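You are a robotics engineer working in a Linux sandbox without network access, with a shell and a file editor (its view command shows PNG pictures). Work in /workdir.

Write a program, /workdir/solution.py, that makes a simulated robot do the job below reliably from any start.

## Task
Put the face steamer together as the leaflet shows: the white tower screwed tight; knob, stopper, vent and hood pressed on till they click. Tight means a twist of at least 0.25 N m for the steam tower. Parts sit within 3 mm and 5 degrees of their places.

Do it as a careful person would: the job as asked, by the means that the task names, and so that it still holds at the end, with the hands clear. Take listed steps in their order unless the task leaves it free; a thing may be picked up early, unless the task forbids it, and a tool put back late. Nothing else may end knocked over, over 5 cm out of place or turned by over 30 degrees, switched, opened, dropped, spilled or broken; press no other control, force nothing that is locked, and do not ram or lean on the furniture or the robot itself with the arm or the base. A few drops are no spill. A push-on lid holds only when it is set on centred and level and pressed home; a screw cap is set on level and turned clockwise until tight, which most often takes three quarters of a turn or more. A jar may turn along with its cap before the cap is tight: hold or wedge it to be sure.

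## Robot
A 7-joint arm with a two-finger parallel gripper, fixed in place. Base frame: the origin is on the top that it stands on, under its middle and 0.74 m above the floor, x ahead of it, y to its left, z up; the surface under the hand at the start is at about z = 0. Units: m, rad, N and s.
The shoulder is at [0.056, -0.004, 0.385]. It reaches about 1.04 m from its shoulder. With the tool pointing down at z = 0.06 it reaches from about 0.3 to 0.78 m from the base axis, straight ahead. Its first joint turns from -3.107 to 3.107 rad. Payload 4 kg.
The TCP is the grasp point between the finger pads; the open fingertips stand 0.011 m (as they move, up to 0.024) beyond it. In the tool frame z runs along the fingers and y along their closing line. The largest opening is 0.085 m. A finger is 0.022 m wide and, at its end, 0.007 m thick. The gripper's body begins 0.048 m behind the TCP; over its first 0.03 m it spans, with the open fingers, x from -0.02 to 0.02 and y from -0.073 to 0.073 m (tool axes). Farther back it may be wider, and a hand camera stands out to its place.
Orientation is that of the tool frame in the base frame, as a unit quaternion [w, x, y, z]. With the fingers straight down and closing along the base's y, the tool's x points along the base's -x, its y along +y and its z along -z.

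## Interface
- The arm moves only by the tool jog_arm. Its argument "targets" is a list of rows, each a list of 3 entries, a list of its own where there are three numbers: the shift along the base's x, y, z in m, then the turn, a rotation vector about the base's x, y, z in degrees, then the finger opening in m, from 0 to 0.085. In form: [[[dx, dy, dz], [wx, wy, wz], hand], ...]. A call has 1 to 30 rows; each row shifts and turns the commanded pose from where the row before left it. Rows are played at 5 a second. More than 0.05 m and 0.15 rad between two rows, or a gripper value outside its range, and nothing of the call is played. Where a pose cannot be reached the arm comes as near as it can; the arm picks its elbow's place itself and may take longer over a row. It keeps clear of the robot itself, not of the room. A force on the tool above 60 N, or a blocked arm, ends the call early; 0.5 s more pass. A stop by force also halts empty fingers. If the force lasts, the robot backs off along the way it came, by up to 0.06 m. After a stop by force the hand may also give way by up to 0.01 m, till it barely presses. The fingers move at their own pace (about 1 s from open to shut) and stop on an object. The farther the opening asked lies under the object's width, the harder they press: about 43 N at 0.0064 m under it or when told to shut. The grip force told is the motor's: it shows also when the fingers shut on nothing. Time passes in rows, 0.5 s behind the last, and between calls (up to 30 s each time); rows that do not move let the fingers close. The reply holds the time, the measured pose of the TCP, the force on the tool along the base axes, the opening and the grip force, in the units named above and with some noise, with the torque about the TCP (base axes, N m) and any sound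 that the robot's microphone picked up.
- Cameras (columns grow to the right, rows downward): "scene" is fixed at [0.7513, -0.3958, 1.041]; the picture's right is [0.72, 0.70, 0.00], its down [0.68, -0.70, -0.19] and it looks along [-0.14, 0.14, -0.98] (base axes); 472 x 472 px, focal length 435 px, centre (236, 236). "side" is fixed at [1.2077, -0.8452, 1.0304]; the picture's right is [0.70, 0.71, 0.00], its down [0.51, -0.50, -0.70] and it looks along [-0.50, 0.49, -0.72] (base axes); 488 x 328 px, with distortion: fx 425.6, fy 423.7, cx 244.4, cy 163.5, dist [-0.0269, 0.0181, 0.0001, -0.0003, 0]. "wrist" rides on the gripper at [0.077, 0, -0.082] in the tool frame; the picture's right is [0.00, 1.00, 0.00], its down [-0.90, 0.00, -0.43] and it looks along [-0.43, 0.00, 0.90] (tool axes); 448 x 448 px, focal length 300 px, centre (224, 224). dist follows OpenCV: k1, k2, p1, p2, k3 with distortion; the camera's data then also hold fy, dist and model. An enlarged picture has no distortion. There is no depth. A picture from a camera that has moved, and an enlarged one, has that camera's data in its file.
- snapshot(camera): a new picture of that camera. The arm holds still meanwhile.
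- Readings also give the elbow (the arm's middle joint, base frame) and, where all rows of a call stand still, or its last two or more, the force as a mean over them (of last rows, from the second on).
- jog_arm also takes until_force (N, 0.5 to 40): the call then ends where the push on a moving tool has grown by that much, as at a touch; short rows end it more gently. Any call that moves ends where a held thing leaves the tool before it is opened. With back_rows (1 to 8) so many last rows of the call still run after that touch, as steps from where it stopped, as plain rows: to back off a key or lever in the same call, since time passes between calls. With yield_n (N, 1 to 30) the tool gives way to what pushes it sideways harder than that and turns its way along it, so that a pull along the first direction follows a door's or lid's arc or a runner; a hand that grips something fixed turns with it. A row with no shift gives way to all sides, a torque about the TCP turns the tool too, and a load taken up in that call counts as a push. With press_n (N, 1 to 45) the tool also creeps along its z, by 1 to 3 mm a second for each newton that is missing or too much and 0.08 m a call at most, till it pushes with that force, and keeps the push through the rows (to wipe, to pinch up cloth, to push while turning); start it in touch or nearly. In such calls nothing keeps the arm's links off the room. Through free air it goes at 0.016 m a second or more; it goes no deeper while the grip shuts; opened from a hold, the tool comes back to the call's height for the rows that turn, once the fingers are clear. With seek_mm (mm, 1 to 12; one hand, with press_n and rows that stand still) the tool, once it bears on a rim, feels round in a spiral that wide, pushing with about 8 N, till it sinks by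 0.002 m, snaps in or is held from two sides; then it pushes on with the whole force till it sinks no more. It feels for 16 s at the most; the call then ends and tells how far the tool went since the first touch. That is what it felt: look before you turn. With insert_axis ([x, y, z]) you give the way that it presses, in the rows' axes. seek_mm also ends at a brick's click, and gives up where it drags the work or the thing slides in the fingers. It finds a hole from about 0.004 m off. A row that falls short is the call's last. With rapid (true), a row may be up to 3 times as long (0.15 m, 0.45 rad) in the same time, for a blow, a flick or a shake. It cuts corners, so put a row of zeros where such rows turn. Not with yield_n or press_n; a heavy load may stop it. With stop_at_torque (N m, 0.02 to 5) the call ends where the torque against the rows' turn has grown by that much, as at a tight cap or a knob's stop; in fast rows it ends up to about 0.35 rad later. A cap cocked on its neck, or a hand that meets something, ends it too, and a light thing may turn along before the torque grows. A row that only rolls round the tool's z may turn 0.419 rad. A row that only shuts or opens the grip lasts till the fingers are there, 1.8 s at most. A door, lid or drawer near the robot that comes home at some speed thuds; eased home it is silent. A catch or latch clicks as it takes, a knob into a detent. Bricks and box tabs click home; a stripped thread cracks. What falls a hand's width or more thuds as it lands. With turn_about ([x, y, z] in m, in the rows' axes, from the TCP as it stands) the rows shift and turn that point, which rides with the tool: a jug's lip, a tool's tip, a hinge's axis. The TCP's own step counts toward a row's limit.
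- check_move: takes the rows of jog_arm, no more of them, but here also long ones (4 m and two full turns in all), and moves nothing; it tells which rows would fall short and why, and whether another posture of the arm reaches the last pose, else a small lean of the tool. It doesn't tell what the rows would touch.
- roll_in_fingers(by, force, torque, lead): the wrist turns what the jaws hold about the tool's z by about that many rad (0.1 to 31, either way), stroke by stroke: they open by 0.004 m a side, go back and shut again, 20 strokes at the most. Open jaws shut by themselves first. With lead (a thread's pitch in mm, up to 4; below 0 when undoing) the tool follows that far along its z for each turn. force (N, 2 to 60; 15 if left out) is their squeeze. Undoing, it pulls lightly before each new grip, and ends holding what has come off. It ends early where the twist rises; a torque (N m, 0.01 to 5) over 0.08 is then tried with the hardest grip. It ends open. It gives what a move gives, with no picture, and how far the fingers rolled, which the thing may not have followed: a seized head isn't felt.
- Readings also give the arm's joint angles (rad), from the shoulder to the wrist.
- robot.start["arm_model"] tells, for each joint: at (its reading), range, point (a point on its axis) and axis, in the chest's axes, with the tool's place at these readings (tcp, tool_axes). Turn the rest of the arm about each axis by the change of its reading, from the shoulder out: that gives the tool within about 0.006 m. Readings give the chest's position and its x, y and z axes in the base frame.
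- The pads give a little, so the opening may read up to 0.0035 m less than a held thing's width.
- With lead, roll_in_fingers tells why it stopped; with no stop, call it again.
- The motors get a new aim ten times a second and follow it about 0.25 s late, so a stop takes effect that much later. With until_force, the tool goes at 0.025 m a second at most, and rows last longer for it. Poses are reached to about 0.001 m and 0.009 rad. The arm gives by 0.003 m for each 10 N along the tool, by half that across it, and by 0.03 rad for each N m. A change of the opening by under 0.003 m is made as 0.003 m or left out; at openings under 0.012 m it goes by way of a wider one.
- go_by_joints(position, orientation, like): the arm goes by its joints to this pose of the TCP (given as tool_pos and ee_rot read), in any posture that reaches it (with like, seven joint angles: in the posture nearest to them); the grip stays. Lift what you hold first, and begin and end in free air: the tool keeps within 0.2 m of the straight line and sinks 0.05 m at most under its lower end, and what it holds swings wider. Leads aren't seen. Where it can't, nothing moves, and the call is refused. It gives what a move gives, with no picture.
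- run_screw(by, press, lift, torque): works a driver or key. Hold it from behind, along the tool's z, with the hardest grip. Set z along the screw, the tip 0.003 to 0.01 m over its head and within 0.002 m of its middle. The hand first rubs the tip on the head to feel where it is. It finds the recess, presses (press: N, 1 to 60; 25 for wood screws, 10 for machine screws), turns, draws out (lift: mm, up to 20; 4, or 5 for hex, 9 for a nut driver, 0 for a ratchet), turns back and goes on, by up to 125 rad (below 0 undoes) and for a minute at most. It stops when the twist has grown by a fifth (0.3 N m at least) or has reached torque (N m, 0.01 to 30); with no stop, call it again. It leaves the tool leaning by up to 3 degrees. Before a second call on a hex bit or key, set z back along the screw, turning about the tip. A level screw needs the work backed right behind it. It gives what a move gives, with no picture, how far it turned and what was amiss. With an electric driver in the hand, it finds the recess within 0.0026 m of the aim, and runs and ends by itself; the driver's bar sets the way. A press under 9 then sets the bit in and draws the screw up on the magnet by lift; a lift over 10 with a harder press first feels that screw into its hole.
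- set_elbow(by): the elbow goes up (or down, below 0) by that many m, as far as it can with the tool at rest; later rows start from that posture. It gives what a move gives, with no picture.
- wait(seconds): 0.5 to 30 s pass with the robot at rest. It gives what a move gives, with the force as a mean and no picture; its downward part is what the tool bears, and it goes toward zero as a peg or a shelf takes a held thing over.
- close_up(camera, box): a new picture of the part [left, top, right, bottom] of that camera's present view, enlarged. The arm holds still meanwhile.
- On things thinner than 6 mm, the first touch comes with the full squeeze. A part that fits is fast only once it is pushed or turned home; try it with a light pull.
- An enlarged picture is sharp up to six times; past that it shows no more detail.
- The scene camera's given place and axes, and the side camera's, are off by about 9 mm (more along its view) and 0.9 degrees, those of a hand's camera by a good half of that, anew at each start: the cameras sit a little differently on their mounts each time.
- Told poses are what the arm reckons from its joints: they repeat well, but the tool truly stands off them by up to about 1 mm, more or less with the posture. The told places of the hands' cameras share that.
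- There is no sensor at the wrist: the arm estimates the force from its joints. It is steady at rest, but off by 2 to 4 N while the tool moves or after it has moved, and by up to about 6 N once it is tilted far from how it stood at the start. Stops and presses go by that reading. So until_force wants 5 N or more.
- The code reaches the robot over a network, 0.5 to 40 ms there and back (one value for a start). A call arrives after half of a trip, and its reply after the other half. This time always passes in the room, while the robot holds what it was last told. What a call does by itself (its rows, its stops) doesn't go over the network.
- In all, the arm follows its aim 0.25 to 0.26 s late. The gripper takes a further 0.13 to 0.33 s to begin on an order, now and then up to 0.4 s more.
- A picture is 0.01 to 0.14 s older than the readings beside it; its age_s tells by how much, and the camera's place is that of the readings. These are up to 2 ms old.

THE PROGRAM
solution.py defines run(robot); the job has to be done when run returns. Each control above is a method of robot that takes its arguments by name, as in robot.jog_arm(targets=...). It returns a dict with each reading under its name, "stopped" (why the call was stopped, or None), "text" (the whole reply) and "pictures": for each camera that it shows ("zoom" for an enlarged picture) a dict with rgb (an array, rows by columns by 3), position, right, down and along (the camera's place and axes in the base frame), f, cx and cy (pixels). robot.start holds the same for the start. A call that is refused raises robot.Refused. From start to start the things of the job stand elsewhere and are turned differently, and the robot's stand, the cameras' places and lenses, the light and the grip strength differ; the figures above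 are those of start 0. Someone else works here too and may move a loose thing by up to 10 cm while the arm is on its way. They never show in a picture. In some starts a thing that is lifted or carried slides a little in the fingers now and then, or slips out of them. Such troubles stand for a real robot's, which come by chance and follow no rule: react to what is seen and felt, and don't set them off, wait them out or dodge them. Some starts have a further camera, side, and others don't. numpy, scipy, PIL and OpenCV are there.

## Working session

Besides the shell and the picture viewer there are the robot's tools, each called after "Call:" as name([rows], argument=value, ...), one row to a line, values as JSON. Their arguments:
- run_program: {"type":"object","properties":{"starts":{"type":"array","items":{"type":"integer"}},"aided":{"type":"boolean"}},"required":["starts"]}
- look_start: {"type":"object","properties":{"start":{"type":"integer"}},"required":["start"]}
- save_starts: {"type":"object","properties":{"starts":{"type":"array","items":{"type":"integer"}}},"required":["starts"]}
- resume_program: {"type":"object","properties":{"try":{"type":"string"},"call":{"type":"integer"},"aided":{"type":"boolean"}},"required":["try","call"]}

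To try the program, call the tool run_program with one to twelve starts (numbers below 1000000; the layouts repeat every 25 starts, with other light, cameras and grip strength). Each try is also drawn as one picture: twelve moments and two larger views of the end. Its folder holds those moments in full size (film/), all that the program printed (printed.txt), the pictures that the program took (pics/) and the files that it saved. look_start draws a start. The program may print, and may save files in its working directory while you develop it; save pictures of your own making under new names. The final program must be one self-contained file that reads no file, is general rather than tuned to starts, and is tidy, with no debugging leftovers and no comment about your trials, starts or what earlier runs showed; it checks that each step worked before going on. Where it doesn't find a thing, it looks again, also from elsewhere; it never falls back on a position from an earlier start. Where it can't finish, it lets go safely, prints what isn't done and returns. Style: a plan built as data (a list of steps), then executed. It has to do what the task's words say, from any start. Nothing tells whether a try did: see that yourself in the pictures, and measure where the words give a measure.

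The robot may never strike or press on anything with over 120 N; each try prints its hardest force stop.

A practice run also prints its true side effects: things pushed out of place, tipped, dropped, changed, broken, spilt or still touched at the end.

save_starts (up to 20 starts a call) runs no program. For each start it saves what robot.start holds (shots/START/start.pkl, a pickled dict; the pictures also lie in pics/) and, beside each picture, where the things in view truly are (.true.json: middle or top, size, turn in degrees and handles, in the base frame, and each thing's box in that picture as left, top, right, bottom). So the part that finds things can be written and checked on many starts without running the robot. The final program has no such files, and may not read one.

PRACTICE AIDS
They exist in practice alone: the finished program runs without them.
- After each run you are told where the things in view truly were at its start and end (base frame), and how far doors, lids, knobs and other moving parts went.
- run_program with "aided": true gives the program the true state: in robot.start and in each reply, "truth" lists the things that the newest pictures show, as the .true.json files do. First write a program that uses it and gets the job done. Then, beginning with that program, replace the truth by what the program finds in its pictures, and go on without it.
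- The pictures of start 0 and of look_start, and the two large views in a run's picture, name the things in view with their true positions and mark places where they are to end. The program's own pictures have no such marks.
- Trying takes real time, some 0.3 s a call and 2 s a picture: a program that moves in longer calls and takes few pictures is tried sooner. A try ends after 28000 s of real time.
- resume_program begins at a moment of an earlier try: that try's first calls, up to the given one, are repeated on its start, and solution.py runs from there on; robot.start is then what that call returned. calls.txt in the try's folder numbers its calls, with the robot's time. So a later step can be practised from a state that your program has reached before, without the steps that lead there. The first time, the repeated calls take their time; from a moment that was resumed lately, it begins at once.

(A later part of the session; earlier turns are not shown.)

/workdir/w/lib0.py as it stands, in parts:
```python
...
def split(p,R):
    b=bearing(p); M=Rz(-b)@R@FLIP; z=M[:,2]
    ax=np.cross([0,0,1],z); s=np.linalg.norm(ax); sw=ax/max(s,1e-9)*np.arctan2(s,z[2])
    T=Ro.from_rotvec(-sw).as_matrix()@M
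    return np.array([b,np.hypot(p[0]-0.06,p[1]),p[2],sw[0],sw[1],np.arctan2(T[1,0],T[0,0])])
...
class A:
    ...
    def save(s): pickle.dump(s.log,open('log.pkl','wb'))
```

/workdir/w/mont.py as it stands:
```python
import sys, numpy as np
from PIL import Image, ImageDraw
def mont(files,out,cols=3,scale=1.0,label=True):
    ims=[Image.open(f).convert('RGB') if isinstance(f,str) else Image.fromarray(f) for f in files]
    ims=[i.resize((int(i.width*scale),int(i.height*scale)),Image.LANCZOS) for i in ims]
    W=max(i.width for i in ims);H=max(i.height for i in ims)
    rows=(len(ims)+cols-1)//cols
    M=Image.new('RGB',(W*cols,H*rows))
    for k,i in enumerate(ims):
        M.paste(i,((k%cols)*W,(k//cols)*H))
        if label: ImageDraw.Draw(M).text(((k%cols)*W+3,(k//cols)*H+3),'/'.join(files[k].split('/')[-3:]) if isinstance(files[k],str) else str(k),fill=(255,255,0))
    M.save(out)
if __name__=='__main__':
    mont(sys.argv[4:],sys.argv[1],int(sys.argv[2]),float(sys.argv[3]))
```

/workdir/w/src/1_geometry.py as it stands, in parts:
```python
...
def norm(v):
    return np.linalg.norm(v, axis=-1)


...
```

```bash
cd /workdir; R=$(ls -d runs/* | tail -1); grep -v close_up $R/trace.txt | cut -c1-330
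```

```text
1 jog_arm 4 [ 0.   0.  98.6] 0.085  | t1.3 p[541.  -45.5 400.8] F[0.2, -0.2, -2.6] M[0.01, 0.01, -0.02] g0.0851 0.0 q[ 0.4   0.5   0.83  1.35 -0.36  1.44 -2.73] []
2 go_by_joints    {'position': [0.532, 0.111, 0.4], 'orientation': [0.0, 0.993338866947294, 0.11522975055022071, 0.0]} | t6.0 p[535.6   6.7 388.7] F[0.0, -0.6, -1.4] M[-0.01, 0.04, 0.03] g0.0851 0.0 q[ 0.28  0.46  0.44  1.35 -0.19  1.42 -1.42] ['the wrist leant on something, up to 63 N', 'hardest press of base, trunk or arm so f
3 jog_arm 7 [ -16.7   86.8 -213. ] 0.085  | t8.1 p[519.6  95.1 174.8] F[-0.3, -0.3, -0.2] M[0.01, -0.04, 0.13] g0.0851 0.0 q[ 0.52  0.7   0.49  1.76 -0.44  0.79 -2.03] ['the wrist leant on something, up to 9 N', 'hardest press of base, trunk or arm so far: 52 N']
5 jog_arm 11 [ 0.8 36.3 -0.1] 0.085  | t10.8 p[520.2 131.  175.4] F[0.6, -1.6, -0.2] M[0.24, -0.02, 0.06] g0.0851 0.1 q[ 0.79  0.71  0.45  1.81  0.1   0.64 -1.52] ['hardest press of base, trunk or arm so far: 52 N']
7 jog_arm 11 [ 33.6 -13.7   0.1] 0.085  | t13.6 p[554.4 117.2 175.9] F[1.1, -1.1, -0.3] M[0.22, 0.1, -0.08] g0.0851 0.1 q[ 0.12  0.74 -0.18  1.6   0.17  0.83 -0.14] ['hardest press of base, trunk or arm so far: 52 N']
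9 jog_arm 4 [-53.7 -12.6  -2.5] 0.085  | t15.1 p[500.6 104.5 173.9] F[1.2, 0.1, -1.5] M[0.09, 0.03, 0.01] g0.0851 0.1 q[ 0.26  0.52  0.05  2.26  0.31 -0.09 -0.32] ['hardest press of base, trunk or arm so far: 52 N']
11 jog_arm 11 [ 29.7 -14.6   2.4] 0.085  | t17.8 p[531.   89.5 175.8] F[0.2, -0.8, -1.0] M[0.17, -0.01, 0.02] g0.0851 0.0 q[-0.62  0.95 -1.    1.78  0.65  0.74  0.88] ['hardest press of base, trunk or arm so far: 52 N']
13 jog_arm 11 [-16.9  32.1   0.1] 0.085  | t20.6 p[513.9 122.  175.4] F[0.0, -0.7, -0.6] M[0.14, -0.09, 0.12] g0.0851 0.1 q[-0.35  0.97 -1.09  1.72  0.97  1.09  1.61] ['hardest press of base, trunk or arm so far: 52 N']
15 jog_arm 19 [-214.6  -53.5  -78.3] 0.0456  | t25.8 p[298.6  68.1  97.8] F[1.1, -0.8, -0.4] M[0.14, 0.25, 0.04] g0.0451 0.0 q[ 0.14  0.66 -0.19  2.44  0.81  0.18 -0.69] ['hardest press of base, trunk or arm so far: 52 N']
17 jog_arm 4 [  0.2  -0.4 -70. ] 0.0456  | t27.5 p[299.   67.9  27.1] F[1.1, 0.0, 0.9] M[0.03, 0.11, 0.0] g0.0451 0.1 q[ 0.42  0.91  0.18  2.44  0.83 -0.19 -0.7 ] ['hardest press of base, trunk or arm so far: 52 N']
18 jog_arm 1 [-0.9 -0.9  0.3] 0.0456  | t28.2 p[298.   67.8  27.5] F[1.2, -0.5, 1.0] M[0.18, 0.19, 0.01] g0.0451 0.0 q[ 0.43  0.91  0.19  2.44  0.82 -0.19 -0.7 ] ['hardest press of base, trunk or arm so far: 52 N']
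19 jog_arm 1 [ 0.1 -0.8 -0.1] 0.0456  | t28.9 p[298.   66.8  27.4] F[1.0, -0.3, 1.0] M[0.08, 0.21, -0.01] g0.0451 0.1 q[ 0.42  0.91  0.19  2.44  0.82 -0.19 -0.69] ['hardest press of base, trunk or arm so far: 52 N']
20 jog_arm 1 [0. 0. 0.] 0.0176  | t31.0 p[297.9  66.8  27.4] F[1.3, -0.5, 1.3] M[0.09, 0.25, 0.01] g0.0255 55.0 q[ 0.42  0.91  0.19  2.44  0.82 -0.19 -0.69] ['mean force: [0.95, -0.35, 1.2]', 'hardest press of base, trunk or arm so far: 52 N']
21 jog_arm 2 [0. 0. 0.] 0.0176  | t31.9 p[298.   66.8  27.4] F[1.3, -0.4, 1.3] M[0.09, 0.26, 0.03] g0.0255 55.5 q[ 0.42  0.91  0.19  2.44  0.82 -0.19 -0.69] ['mean force: [1.31, -0.44, 1.26]', 'hardest press of base, trunk or arm so far: 52 N']
23 jog_arm 4 [ 0.  0. 60.] 0.0176  | t33.3 p[298.7  66.2  87.9] F[0.7, 0.9, -0.7] M[-0.04, 0.1, -0.03] g0.0255 55.3 q[ 0.18  0.69 -0.12  2.44  0.84  0.12 -0.7 ] ['hardest press of base, trunk or arm so far: 52 N']
24 jog_arm 7 [204.9  66.7  32.7] 0.0176  | t35.3 p[502.6 133.3 120.3] F[-0.1, -1.8, -1.7] M[0.28, 0.0, 0.02] g0.0255 54.7 q[-0.03  0.87 -0.52  1.7   0.55  0.8  -0.49] ['hardest press of base, trunk or arm so far: 52 N']
25 jog_arm 2 [  0.  -0. -26.] 0.0176  | t36.2 p[502.4 133.4  93.9] F[1.4, 0.0, 0.7] M[0.01, 0.22, 0.1] g0.0255 55.5 q[-0.01  0.91 -0.48  1.71  0.57  0.74 -0.51] ['hardest press of base, trunk or arm so far: 52 N']
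26 jog_arm 1 [-0.3 -1.6  0.4] 0.0176  | t37.0 p[503.1 131.6  95. ] F[1.5, 0.3, -0.4] M[-0.09, 0.3, 0.04] g0.0255 55.3 q[-0.01  0.91 -0.48  1.72  0.58  0.74 -0.51] ['hardest press of base, trunk or arm so far: 52 N']
27 jog_arm 1 [-1.   0.2 -0.7] 0.0176  | t37.8 p[501.4 131.9  93.9] F[2.4, -0.2, 0.0] M[0.09, 0.32, 0.08] g0.0255 54.7 q[-0.02  0.91 -0.49  1.72  0.57  0.73 -0.5 ] ['hardest press of base, trunk or arm so far: 52 N']
28 jog_arm 1 [ 0.7 -0.1  0.4] 0.0176  | t38.5 p[502.6 131.4  94.8] F[1.8, -0.3, -0.3] M[0.01, 0.35, 0.02] g0.0255 56.0 q[-0.01  0.9  -0.48  1.72  0.58  0.73 -0.52] ['hardest press of base, trunk or arm so far: 52 N']
30 jog_arm 9 [  0.   0. -16.] 0.0176 {'until_force': 7} | t40.3 p[502.7 132.   89. ] F[1.5, -0.8, -0.3] M[0.17, 0.3, 0.07] g0.0255 55.0 q[-0.01  0.92 -0.47  1.72  0.58  0.72 -0.52] ['hardest press of base, trunk or arm so far: 52 N', 'stopped in row 6: the force on the tool changed by as much as was asked; the commanded pose now
31 jog_arm 8 [0. 0. 0.] 0.0176 {'press_n': 10, 'insert_axis': [0, 0, -1]} | t42.4 p[502.8 132.   89. ] F[-1.2, -1.9, 10.3] M[0.13, 0.41, 0.07] g0.0255 55.1 q[-0.    0.92 -0.47  1.72  0.58  0.72 -0.52] ['mean force: [-1.09, -1.86, 9.75]', 'hardest press of base, trunk or arm so far: 52 N']
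32 jog_arm 8 [0. 0. 0.] 0.0176 {'press_n': 20, 'insert_axis': [0, 0, -1]} | t44.5 p[502.8 132.1  88.9] F[-4.0, -3.0, 20.7] M[0.1, 0.54, 0.08] g0.0255 55.2 q[-0.    0.92 -0.47  1.72  0.58  0.72 -0.51] ['mean force: [-3.64, -2.86, 19.36]', 'hardest press of base, trunk or arm so far: 52 N']
33 jog_arm 8 [0. 0. 0.] 0.0176 {'press_n': 30, 'insert_axis': [0, 0, -1]} | t46.6 p[503.4 132.7  83.7] F[-6.5, -2.8, 29.6] M[0.04, 0.35, 0.09] g0.0255 55.2 q[ 0.    0.92 -0.46  1.72  0.59  0.7  -0.52] ['mean force: [-5.43, -2.57, 26.57]', 'hardest press of base, trunk or arm so far: 52 N']
34 jog_arm 1 [0. 0. 0.] 0.0376  | t48.2 p[503.4 132.7  83.6] F[1.5, -0.4, -0.6] M[0.06, 0.25, 0.0] g0.0381 0.1 q[ 0.    0.92 -0.46  1.73  0.58  0.7  -0.52] ['mean force: [1.31, -0.5, -0.46]', 'hardest press of base, trunk or arm so far: 52 N']
35 jog_arm 4 [ 0.  0. 70.] 0.0376  | t49.5 p[502.8 132.  139. ] F[0.7, -1.0, -0.8] M[0.18, 0.15, -0.11] g0.0381 0.1 q[-0.03  0.82 -0.52  1.71  0.51  0.82 -0.47] ['hardest press of base, trunk or arm so far: 52 N']
36 jog_arm 2 [0. 0. 0.] 0.0376  | t50.4 p[502.5 131.9 139.1] F[0.9, -0.9, -0.6] M[0.18, 0.16, -0.12] g0.0381 0.0 q[-0.03  0.82 -0.52  1.71  0.51  0.82 -0.47] ['mean force: [0.83, -0.97, -0.63]', 'hardest press of base, trunk or arm so far: 52 N']
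```

View /workdir/runs/008_start8/film.png

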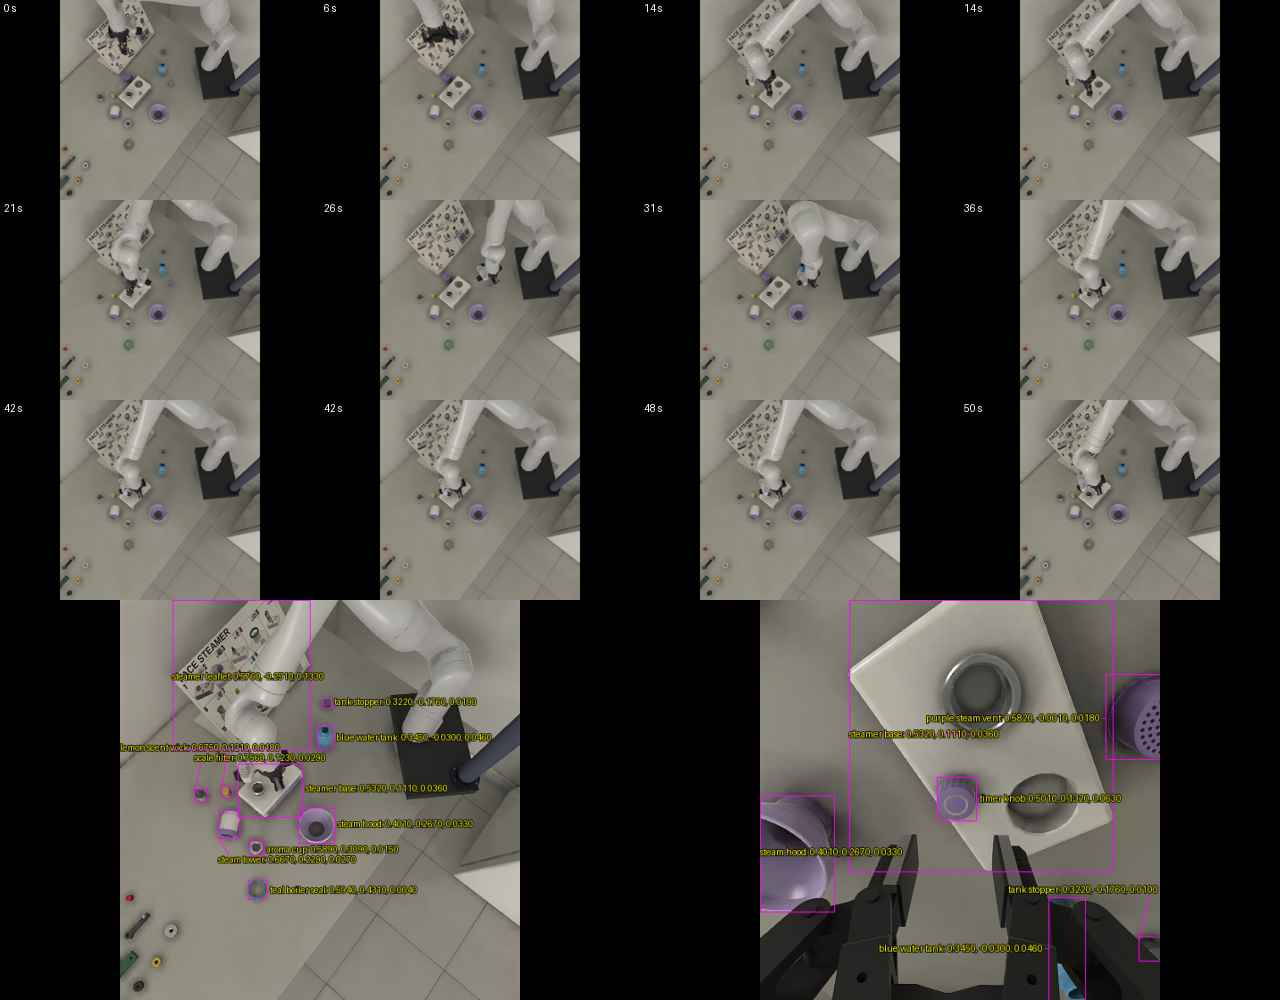

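```bash
cd /workdir; python3 w/mont.py w/a.png 3 1.1 shots/8/pics/000_s*.png shots/8/pics/000_wrist.png; cat shots/8/pics/000_scene.json; cat shots/8/pics/000_side.json; ls runs/008_start8/film; sed -n 2,3p runs/008_start8/trace.txt
```

```text
{"position": [0.4245, 0.4788, 1.0581], "right": [-0.996, 0.0899, 0.0], "down": [0.0858, 0.9502, -0.2995], "along": [-0.0269, -0.2983, -0.9541], "f": 401.4, "cx": 236.0, "cy": 236.0, "age_s": 0.034}{"position": [0.6665, 1.5736, 1.0589], "right": [-0.985, 0.1724, 0.0], "down": [0.0958, 0.5473, -0.8314], "along": [-0.1434, -0.819, -0.5556], "f": 425.6, "cx": 244.4, "cy": 163.5, "fy": 423.7, "dist": [-0.0269, 0.0181, 0.0001, -0.0003, 0], "model": "radial", "age_s": 0.023}00_0s.png
01_6s.png
02_14s.png
03_14s.png
04_21s.png
05_26s.png
06_31s.png
07_36s.png
08_42s.png
09_42s.png
10_48s.png
11_50s.png
2 go_by_joints    {'position': [0.532, 0.111, 0.4], 'orientation': [0.0, 0.993338866947294, 0.11522975055022071, 0.0]} | t6.0 p[535.6   6.7 388.7] F[0.0, -0.6, -1.4] M[-0.01, 0.04, 0.03] g0.0851 0.0 q[ 0.28  0.46  0.44  1.35 -0.19  1.42 -1.42] ['the wrist leant on something, up to 63 N', 'hardest press of base, trunk or arm so far: 52 N', 'stopped: the arm was blocked; the commanded pose is now the measured one']
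3 jog_arm 7 [ -16.7   86.8 -213. ] 0.085  | t8.1 p[519.6  95.1 174.8] F[-0.3, -0.3, -0.2] M[0.01, -0.04, 0.13] g0.0851 0.0 q[ 0.52  0.7   0.49  1.76 -0.44  0.79 -2.03] ['the wrist leant on something, up to 9 N', 'hardest press of base, trunk or arm so far: 52 N']
```

View /workdir/w/a.png

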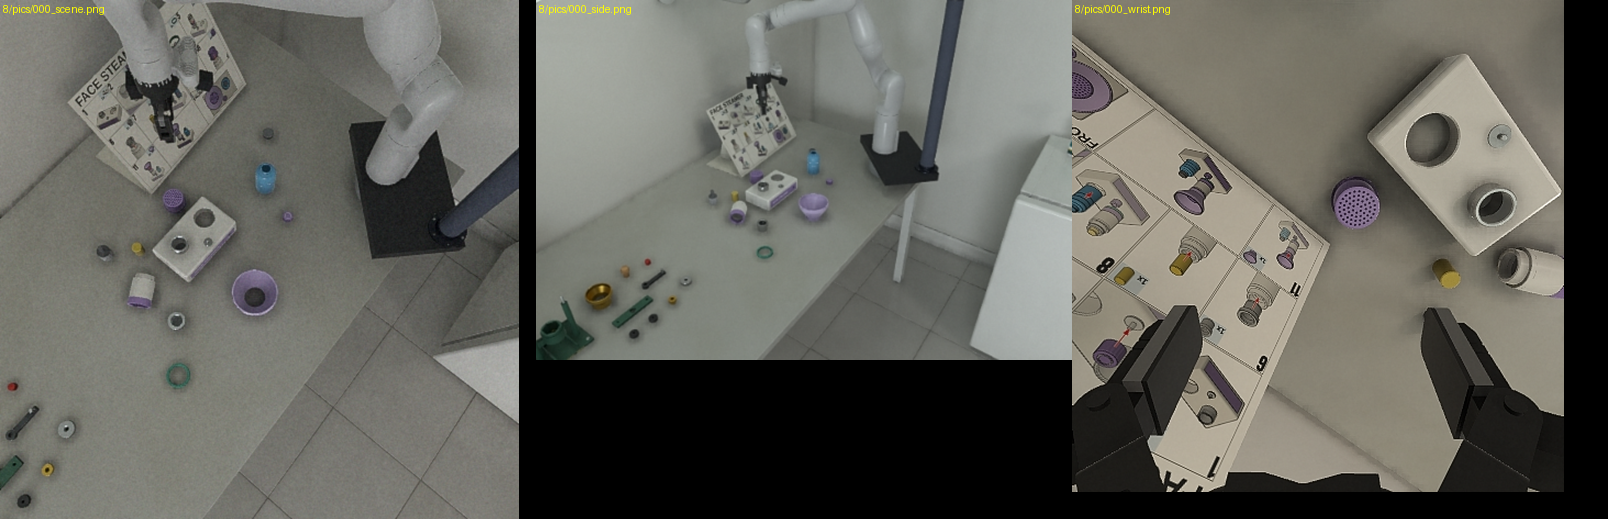

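```bash
cd /workdir; python3 - <<'E'
import sys; sys.path.insert(0,'w')
from mont import mont
from PIL import Image
import numpy as np
fs=[f'shots/{s}/pics/000_side.png' for s in range(20)]
mont(fs,'w/a.png',4,0.95)
im=Image.open('shots/8/pics/000_side.png').crop((100,0,400,150)).resize((1200,600),Image.LANCZOS); im.save('w/b.png')
E
```

```text
(no output)
```

View /workdir/w/a.png

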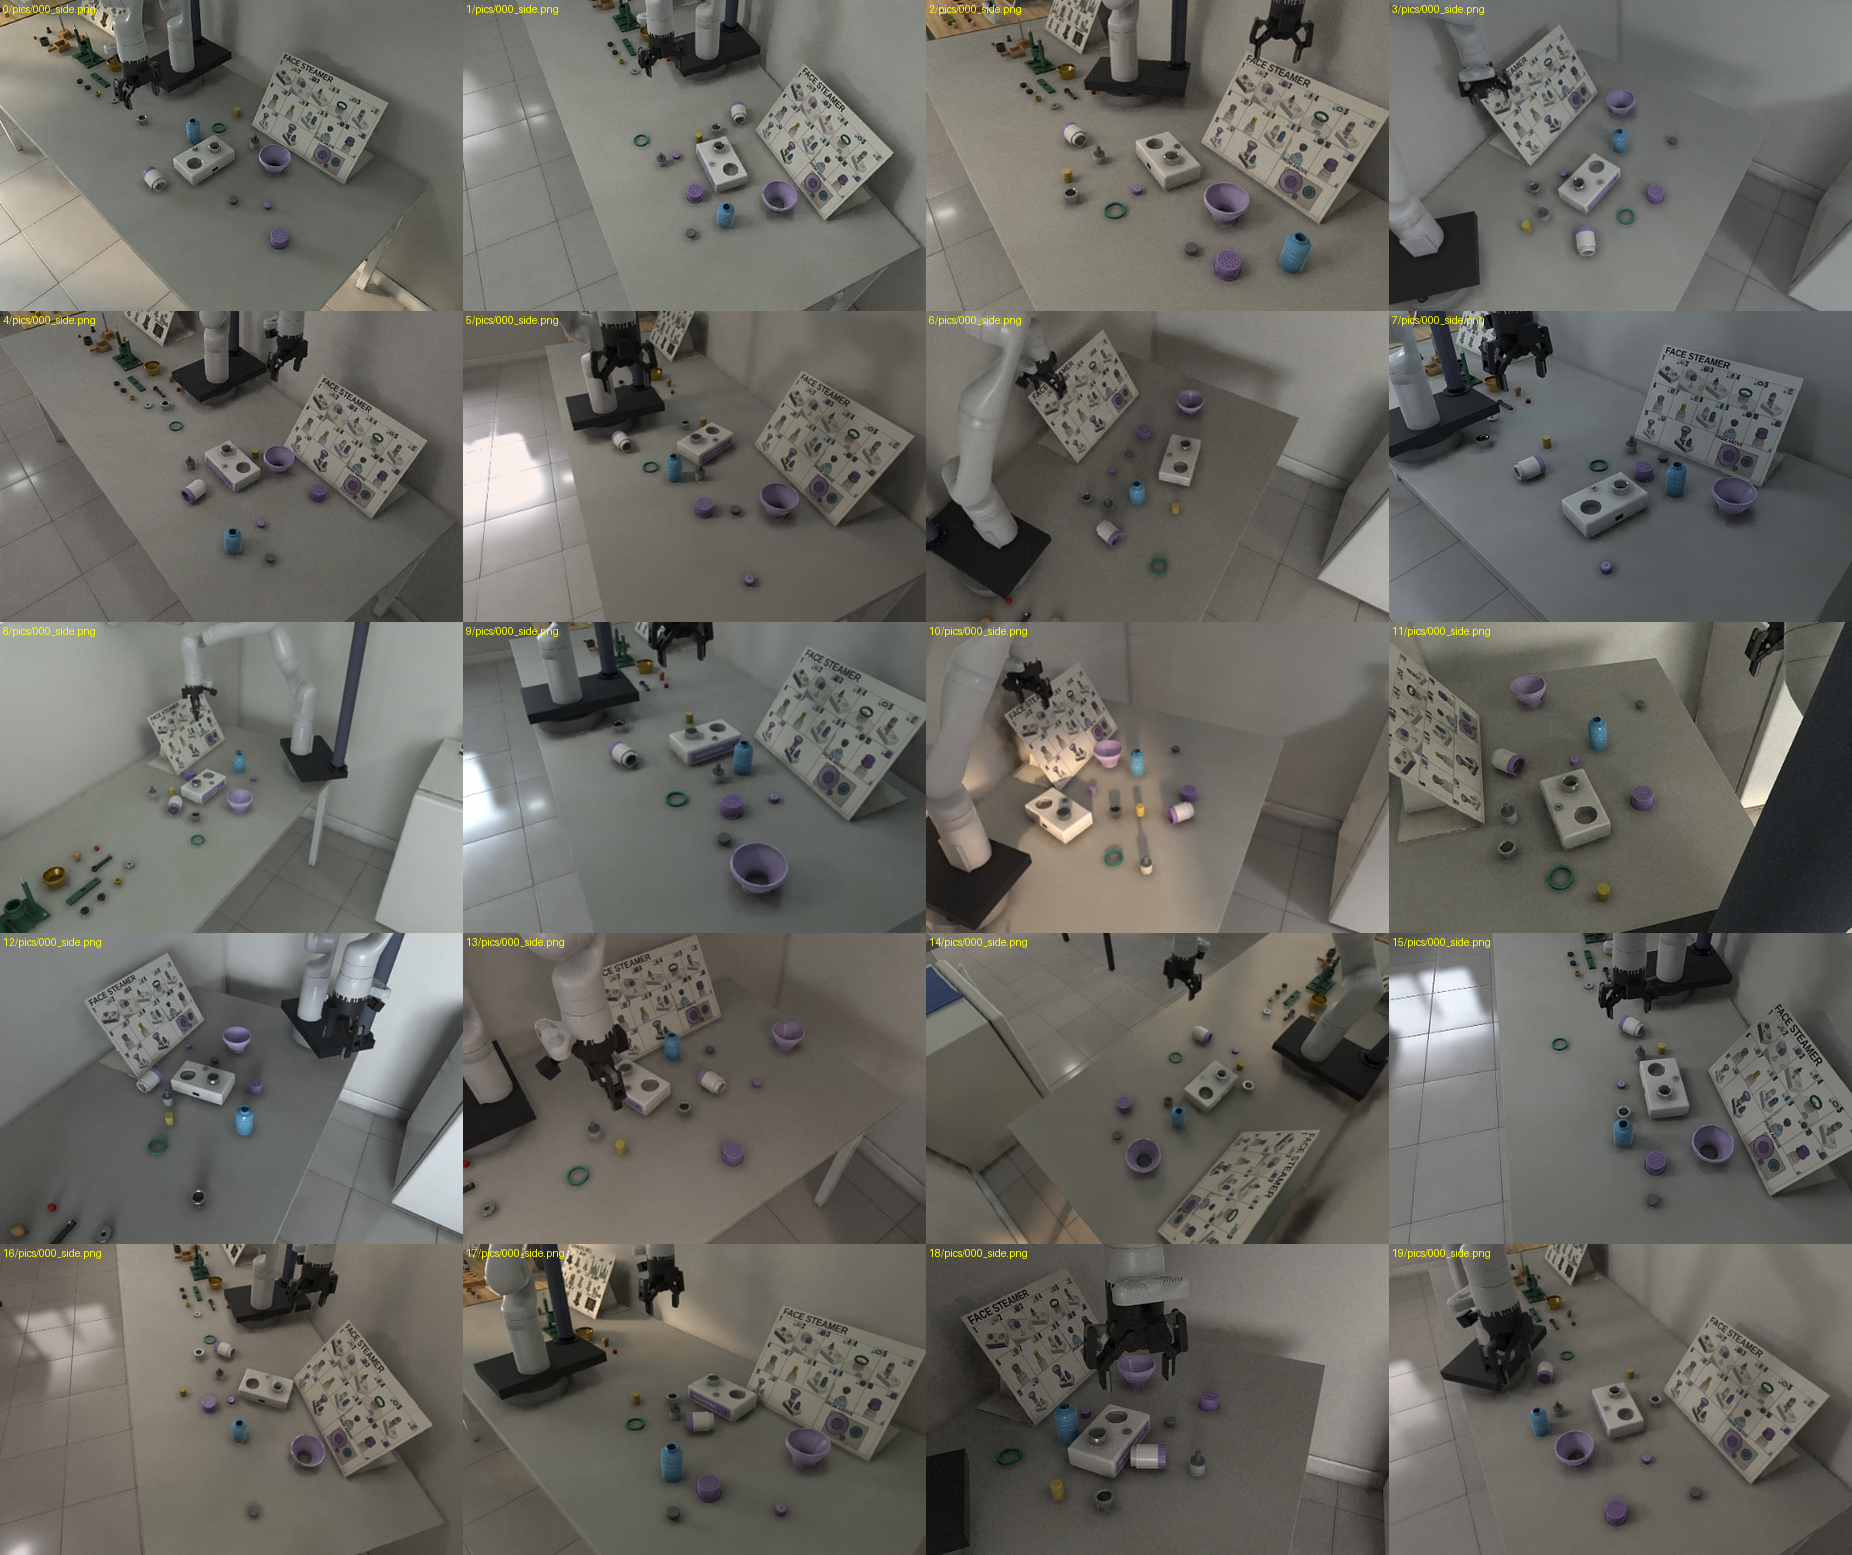

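View /workdir/w/b.png

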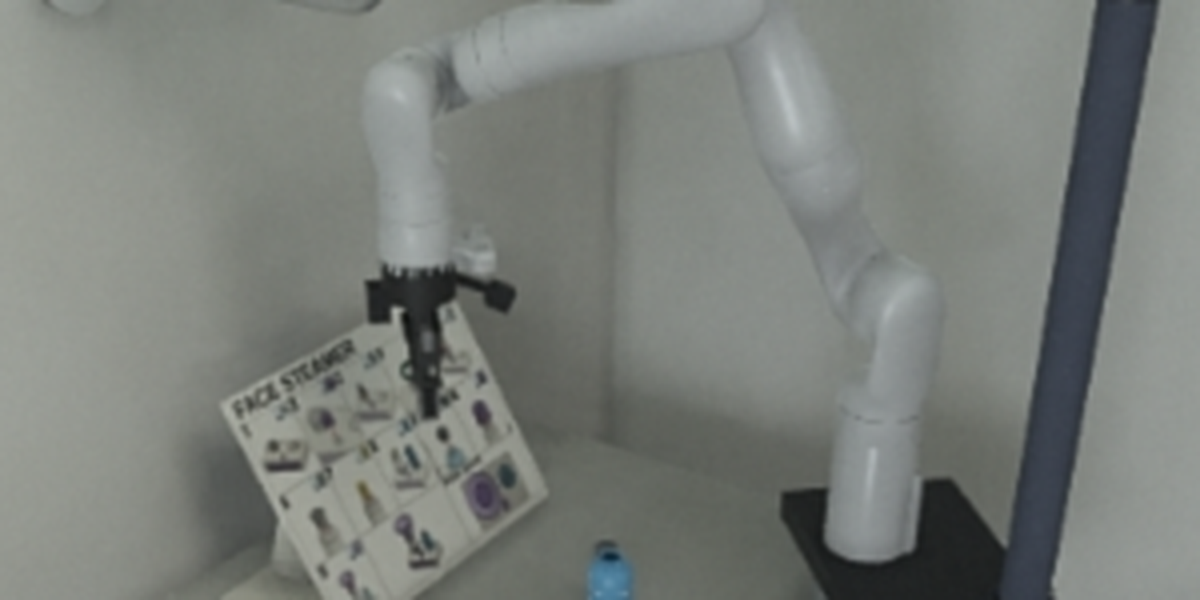

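```bash
cd /workdir; python3 - <<'E'
import sys; sys.path.insert(0,'w')
from mont import mont
fs=[f'shots/{s}/pics/000_scene.png' for s in range(20)]
mont(fs,'w/a.png',5,0.8)
import pickle,numpy as np,json,glob
for s in range(20):
    d=pickle.load(open(f'shots/{s}/start.pkl','rb'))
    T={}
    for f in glob.glob(f'shots/{s}/pics/*.true.json'):
        for t in json.load(open(f))['things']: T[t['name'].split()[-1]]=t
    L=T.get('leaflet')
    if L:
        a=np.radians(L['yaw']); R=np.array([[np.cos(a),-np.sin(a)],[np.sin(a),np.cos(a)]]); c=np.array(L['centre'][:2])
        f=lambda p: np.round((np.array(p[:2])-c)@R,2)
        print(s,'robot',f([0.06,0]),'base',f(T['base']['centre']),'tool',f(d['tool_pos']),d['tool_pos'][2],'elbow',f(d['elbow']),d['elbow'][2],'cam',f(d['pictures']['scene']['position']),d['pictures']['scene']['position'][2])
    else: print(s,d['tool_pos'],d['elbow'],d['pictures']['scene']['position'])
E
```

```text
0 [0.3778, -0.391, 0.3242] [0.1961, -0.1621, 0.749] [ 0.7513 -0.3958  1.041 ]
1 [0.3191, -0.2849, 0.3124] [0.14, -0.0872, 0.789] [ 0.512  -0.6527  0.9872]
2 robot [-0.57 -0.14] base [-0.19 -0.25] tool [-0.07  0.01] 0.3051 elbow [-0.36 -0.03] 0.737 cam [-0.27 -0.65] 1.3508
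3 robot [-0.6  -0.07] base [-0.17 -0.32] tool [-0.2   0.01] 0.2628 elbow [-0.44  0.  ] 0.769 cam [ 0.03 -0.58] 1.0195
4 robot [-0.61 -0.11] base [-0.23 -0.32] tool [-0.21 -0.13] 0.3459 elbow [-0.49 -0.03] 0.78 cam [-0.3  -0.58] 1.1275
5 [0.4595, 0.0213, 0.3634] [0.225, -0.181, 0.7268] [0.4038 0.0381 1.0374]
6 robot [-0.58 -0.11] base [-0.02 -0.42] tool [-0.19 -0.03] 0.3102 elbow [-0.4  -0.21] 0.7549 cam [ 0.01 -0.77] 1.0736
7 [0.5185, 0.071, 0.3553] [0.2869, -0.138, 0.7109] [ 0.637  -0.1893  1.4496]
8 robot [ 0.15 -0.55] base [-0.24 -0.27] tool [-0.13 -0.16] 0.3014 elbow [-0.06 -0.44] 0.733 cam [-0.45 -0.59] 1.0581
9 robot [-0.54 -0.59] base [-0.22 -0.26] tool [-0.14 -0.36] 0.3189 elbow [-0.34 -0.56] 0.7579 cam [-0.04 -0.7 ] 1.0107
10 robot [-0.58 -0.11] base [-0.32 -0.17] tool [-0.14 -0.01] 0.2844 elbow [-0.35 -0.21] 0.7181 cam [ 0.06 -0.49] 1.0145
11 [0.5338, -0.24, 0.2877] [0.318, -0.0431, 0.714] [ 0.8407 -0.0586  1.0703]
12 [0.2009, 0.3854, 0.2732] [0.1411, 0.1419, 0.7731] [0.3586 0.3753 1.0814]
13 [0.2439, -0.3898, 0.3359] [0.1229, -0.132, 0.7789] [ 0.6683 -0.5499  1.1083]
14 [0.2993, -0.4536, 0.2583] [0.1759, -0.2128, 0.729] [ 0.7205 -0.5091  1.0553]
15 [0.3945, -0.2369, 0.271] [0.214, -0.0638, 0.771] [ 0.469  -0.7327  1.3934]
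16 robot [-0.58 -0.11] base [-0.18 -0.22] tool [-0.22 -0.11] 0.3498 elbow [-0.38 -0.38] 0.6351 cam [-0.21 -0.52] 1.067
17 [0.3099, 0.3104, 0.2802] [0.1699, 0.1009, 0.778] [0.6941 0.0141 1.0469]
18 [-0.0789, -0.42, 0.3102] [0.0079, -0.1582, 0.7709] [-0.0865 -0.7398  1.0047]
19 [0.3514, -0.2969, 0.3562] [0.148, -0.0891, 0.786] [ 0.4177 -0.2229  1.1086]
```

View /workdir/w/a.png

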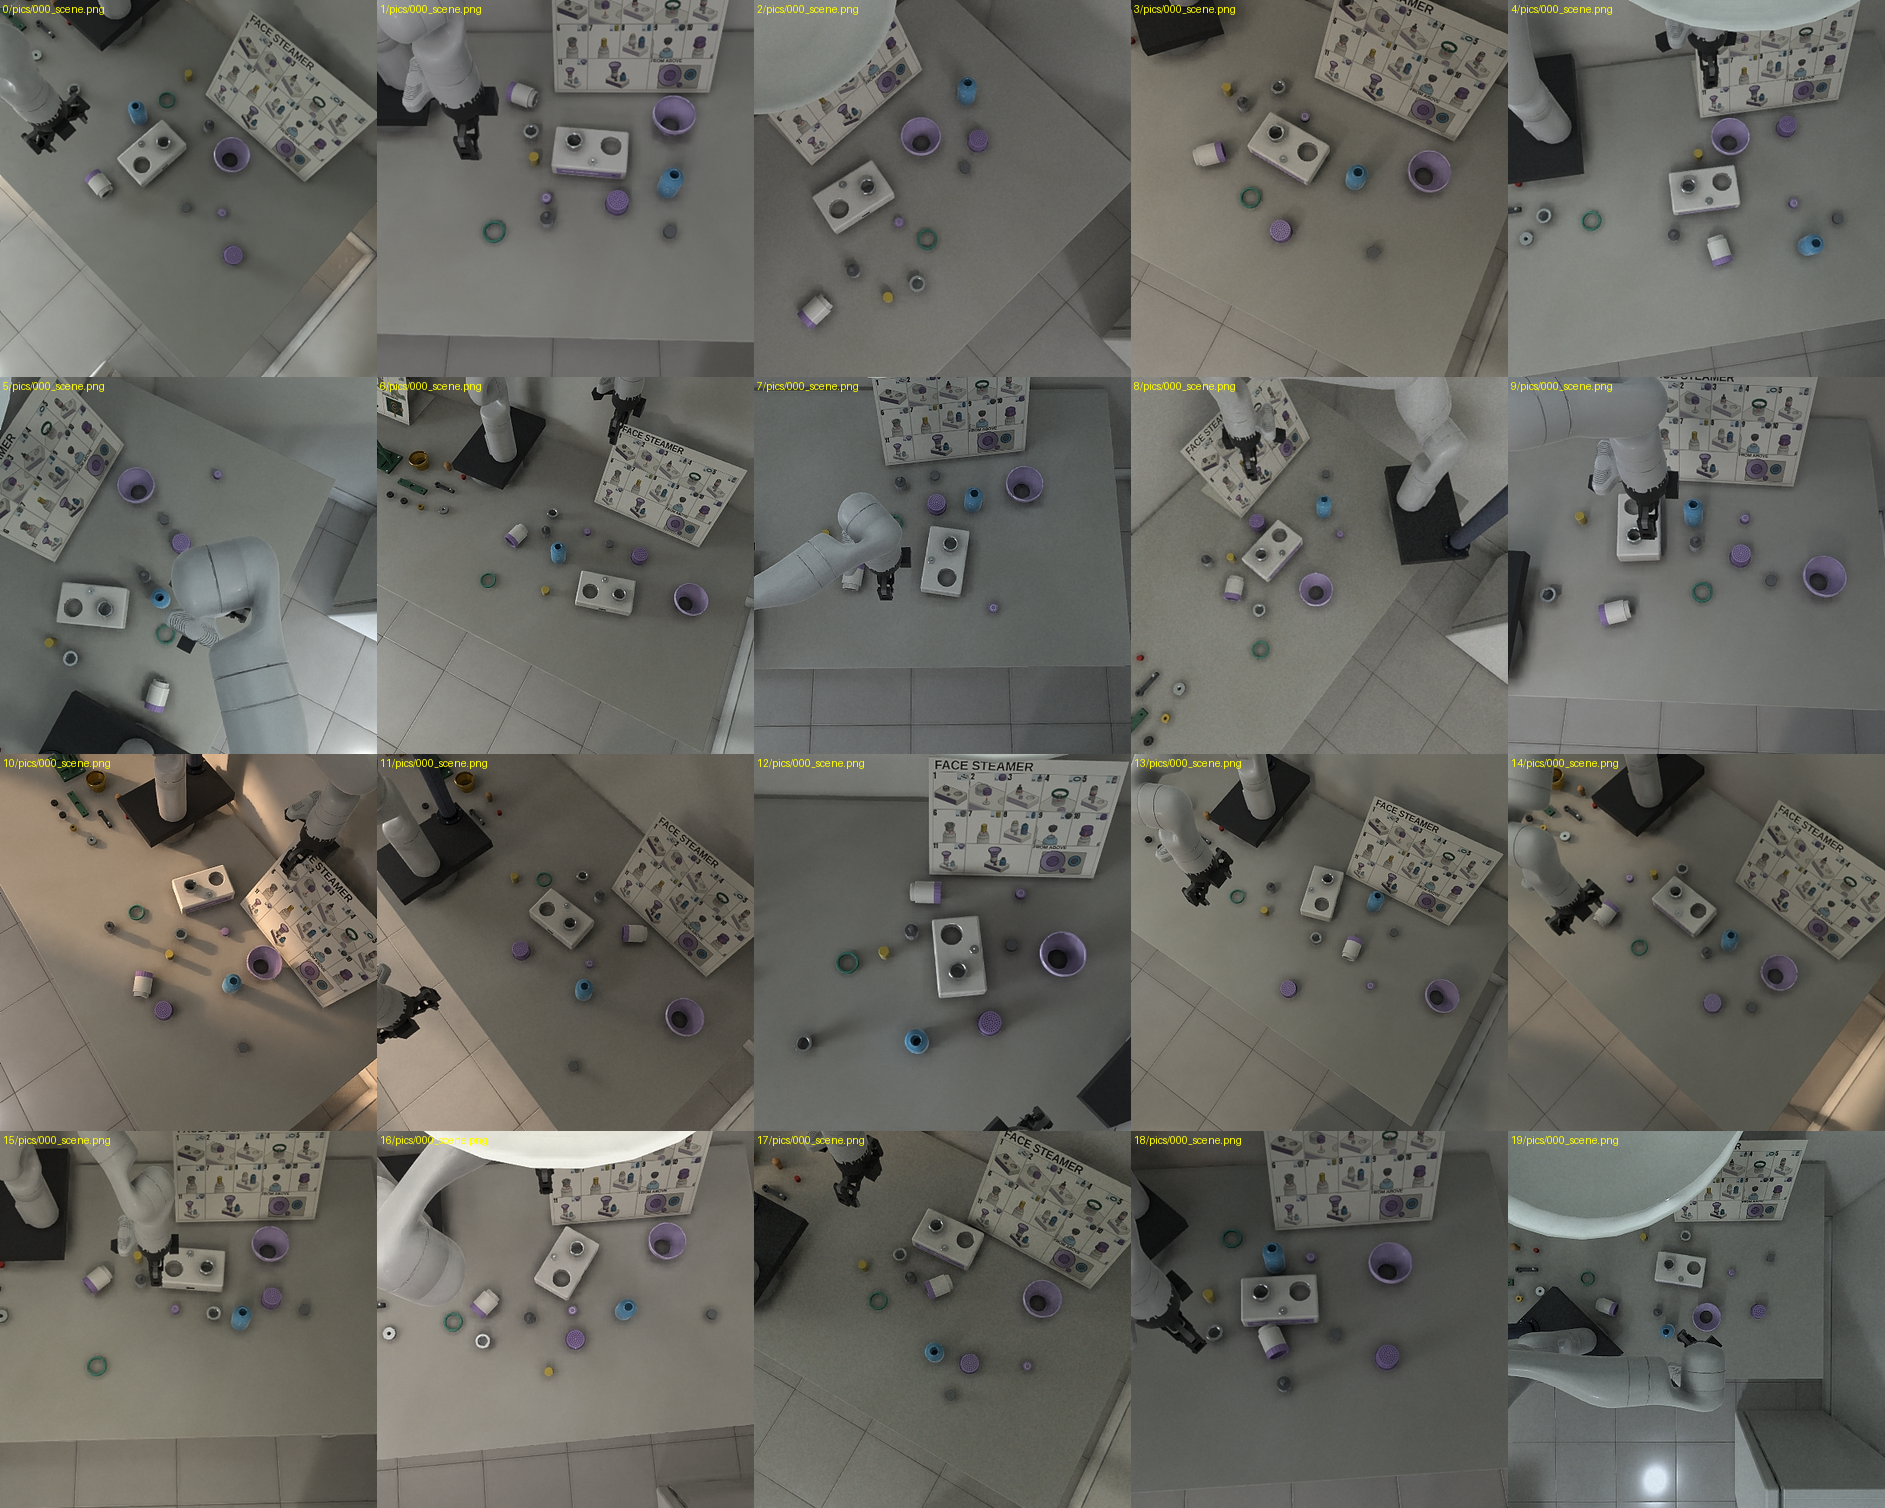

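```bash
cd /workdir; python3 w/mont.py w/a.png 3 1.3 shots/2/pics/000_scene.png shots/4/pics/000_scene.png shots/16/pics/000_scene.png shots/19/pics/000_scene.png shots/5/pics/000_scene.png shots/12/pics/000_scene.png
```

```text
(no output)
```

View /workdir/w/a.png

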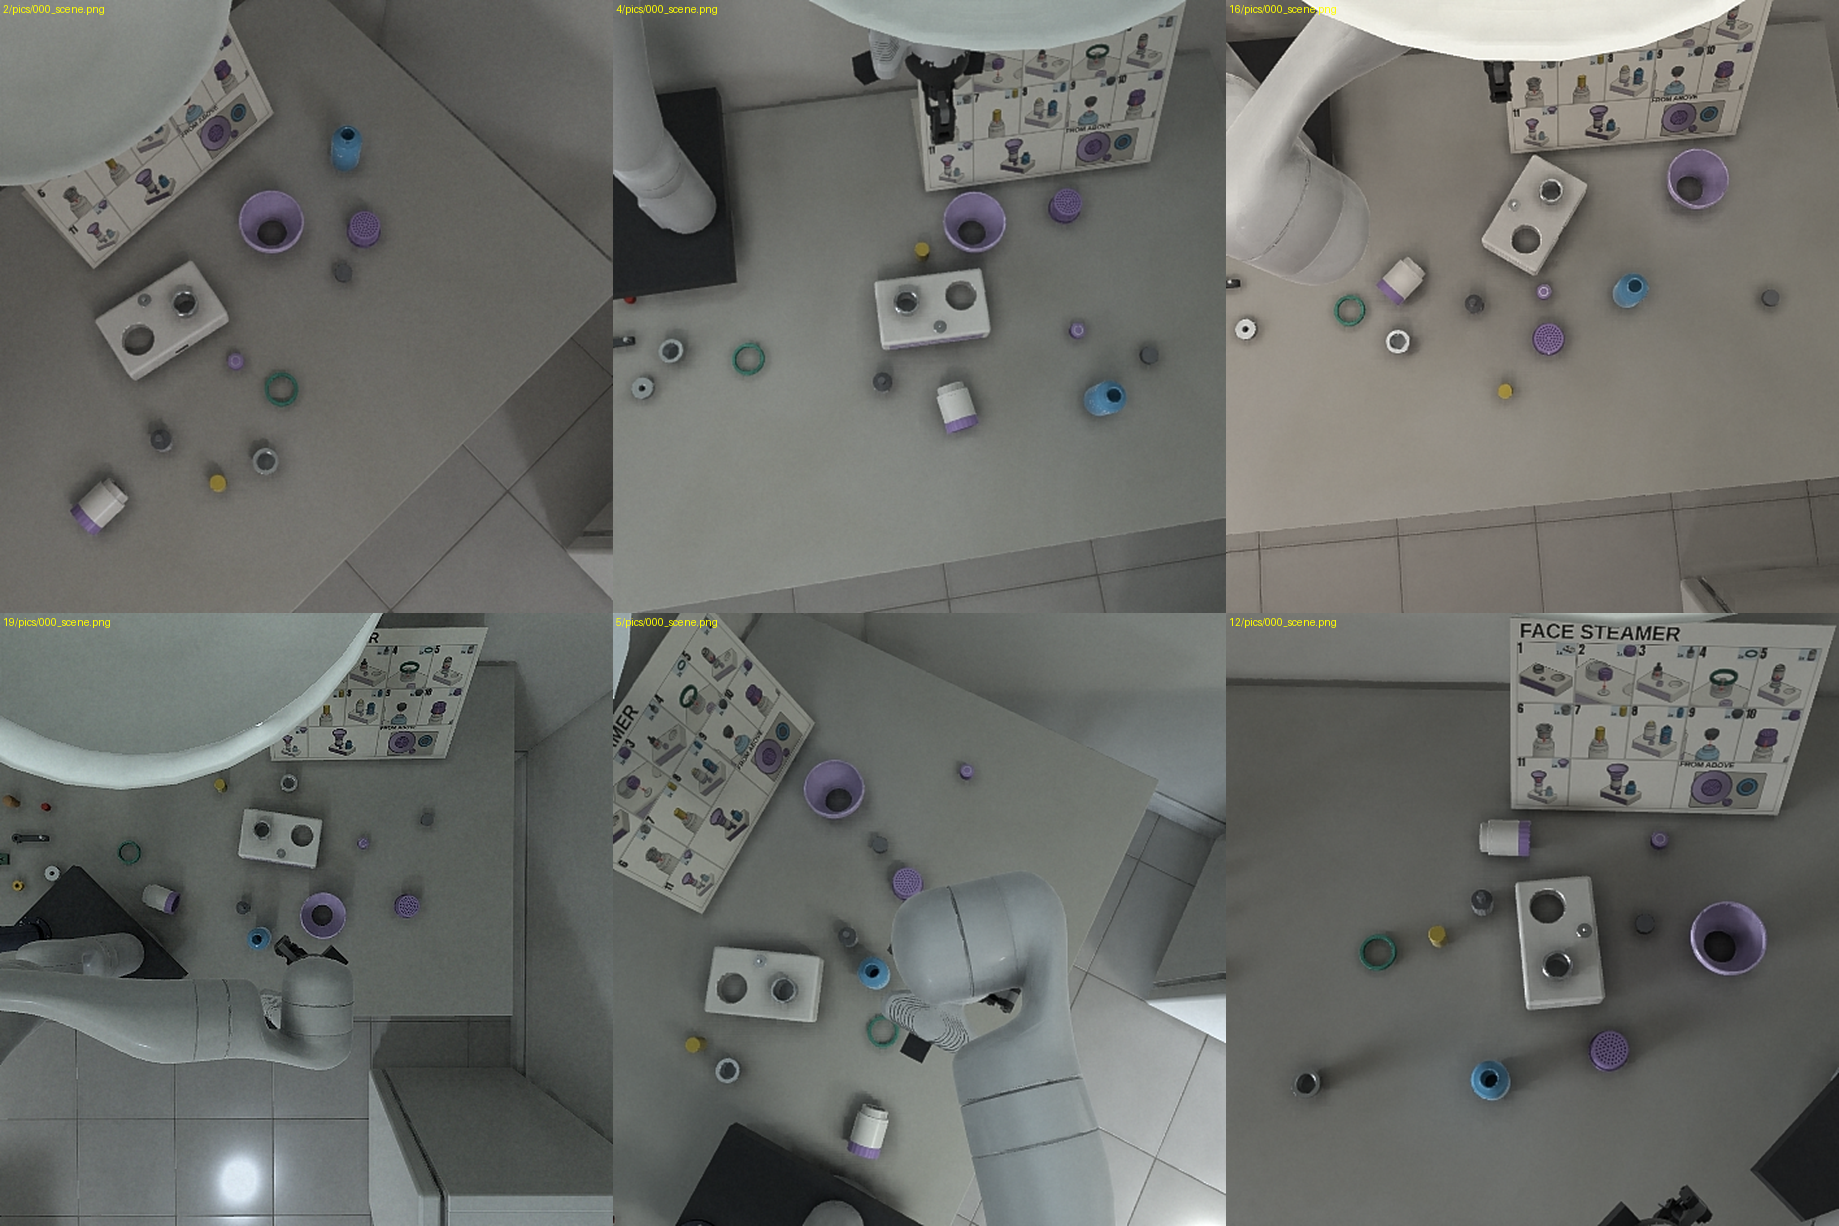

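```bash
cd /workdir; cat > w/lamp.py <<'E'
import pickle,numpy as np,json,glob
from scipy.optimize import least_squares
P={2:((0,0),[(0,185),(60,180),(120,155),(170,118),(210,68),(232,10)],[(94,267),(272,114)]),
4:((613,0),[(812,0),(860,22),(930,41),(1010,47),(1100,36),(1178,8)],[(926,191),(1150,161)]),
16:((1226,0),[(1335,0),(1400,38),(1480,55),(1560,61),(1650,48),(1720,22),(1755,0)],[(1511,153),(1735,135)]),
19:((0,613),[(0,758),(60,780),(130,788),(200,776),(270,748),(330,695),(380,617)],[(271,758),(445,757)])}
D=[]
for s,(o,pts,cs) in P.items():
    c=pickle.load(open(f'shots/{s}/start.pkl','rb'))['pictures']['scene']
    def rays(p):
        p=(np.array(p,float)-o)/1.3
        return ((p[:,:1]-c['cx'])/c['f'])*c['right']+((p[:,1:]-c['cy'])/c['f'])*c['down']+c['along']
    e=np.array(c['position']); r=rays(cs); q=e+r*(-e[2]/r[:,2:])
    x=(q[1]-q[0]); print(s,'width',np.linalg.norm(x)); x/=np.linalg.norm(x); y=np.cross([0,0,1],x); R=np.c_[x,y,[0,0,1]]
    org=q.mean(0)+y*0.0965
    D.append(((e-org)@R,rays(pts)@R)); print(' cam',D[-1][0].round(2),'robot',((np.array([0.06,0,0])-org)@R).round(2))
def f(v): return np.concatenate([np.linalg.norm((e+r*((v[2]-e[2])/r[:,2:]))[:,:2]-v[:2],axis=1)-v[3] for e,r in D])
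o=least_squares(f,[-0.3,-0.2,0.85,0.15]); print(o.x,np.round(o.fun*1000))
E
python3 w/lamp.py
```

```text
2 width 0.4140911539165121
 cam [-0.27 -0.68  1.35] robot [-0.56 -0.16  0.  ]
4 width 0.4266735720202119
 cam [-0.29 -0.58  1.13] robot [-0.6  -0.11  0.  ]
16 width 0.4276116010431718
 cam [-0.21 -0.55  1.07] robot [-0.58 -0.14  0.  ]
19 width 0.4256556657137768
 cam [-0.14 -0.47  1.11] robot [-0.55 -0.56  0.  ]
[-0.19719445 -0.30754279  0.87943568  0.12025378] [-18.  -8.   2.  13.  26.  39.  15.   7.  -2. -10. -15. -15.   6.  10.
  11.  14.  16.  18.  18.   4.  -7. -18. -27. -30. -30. -21.]
```

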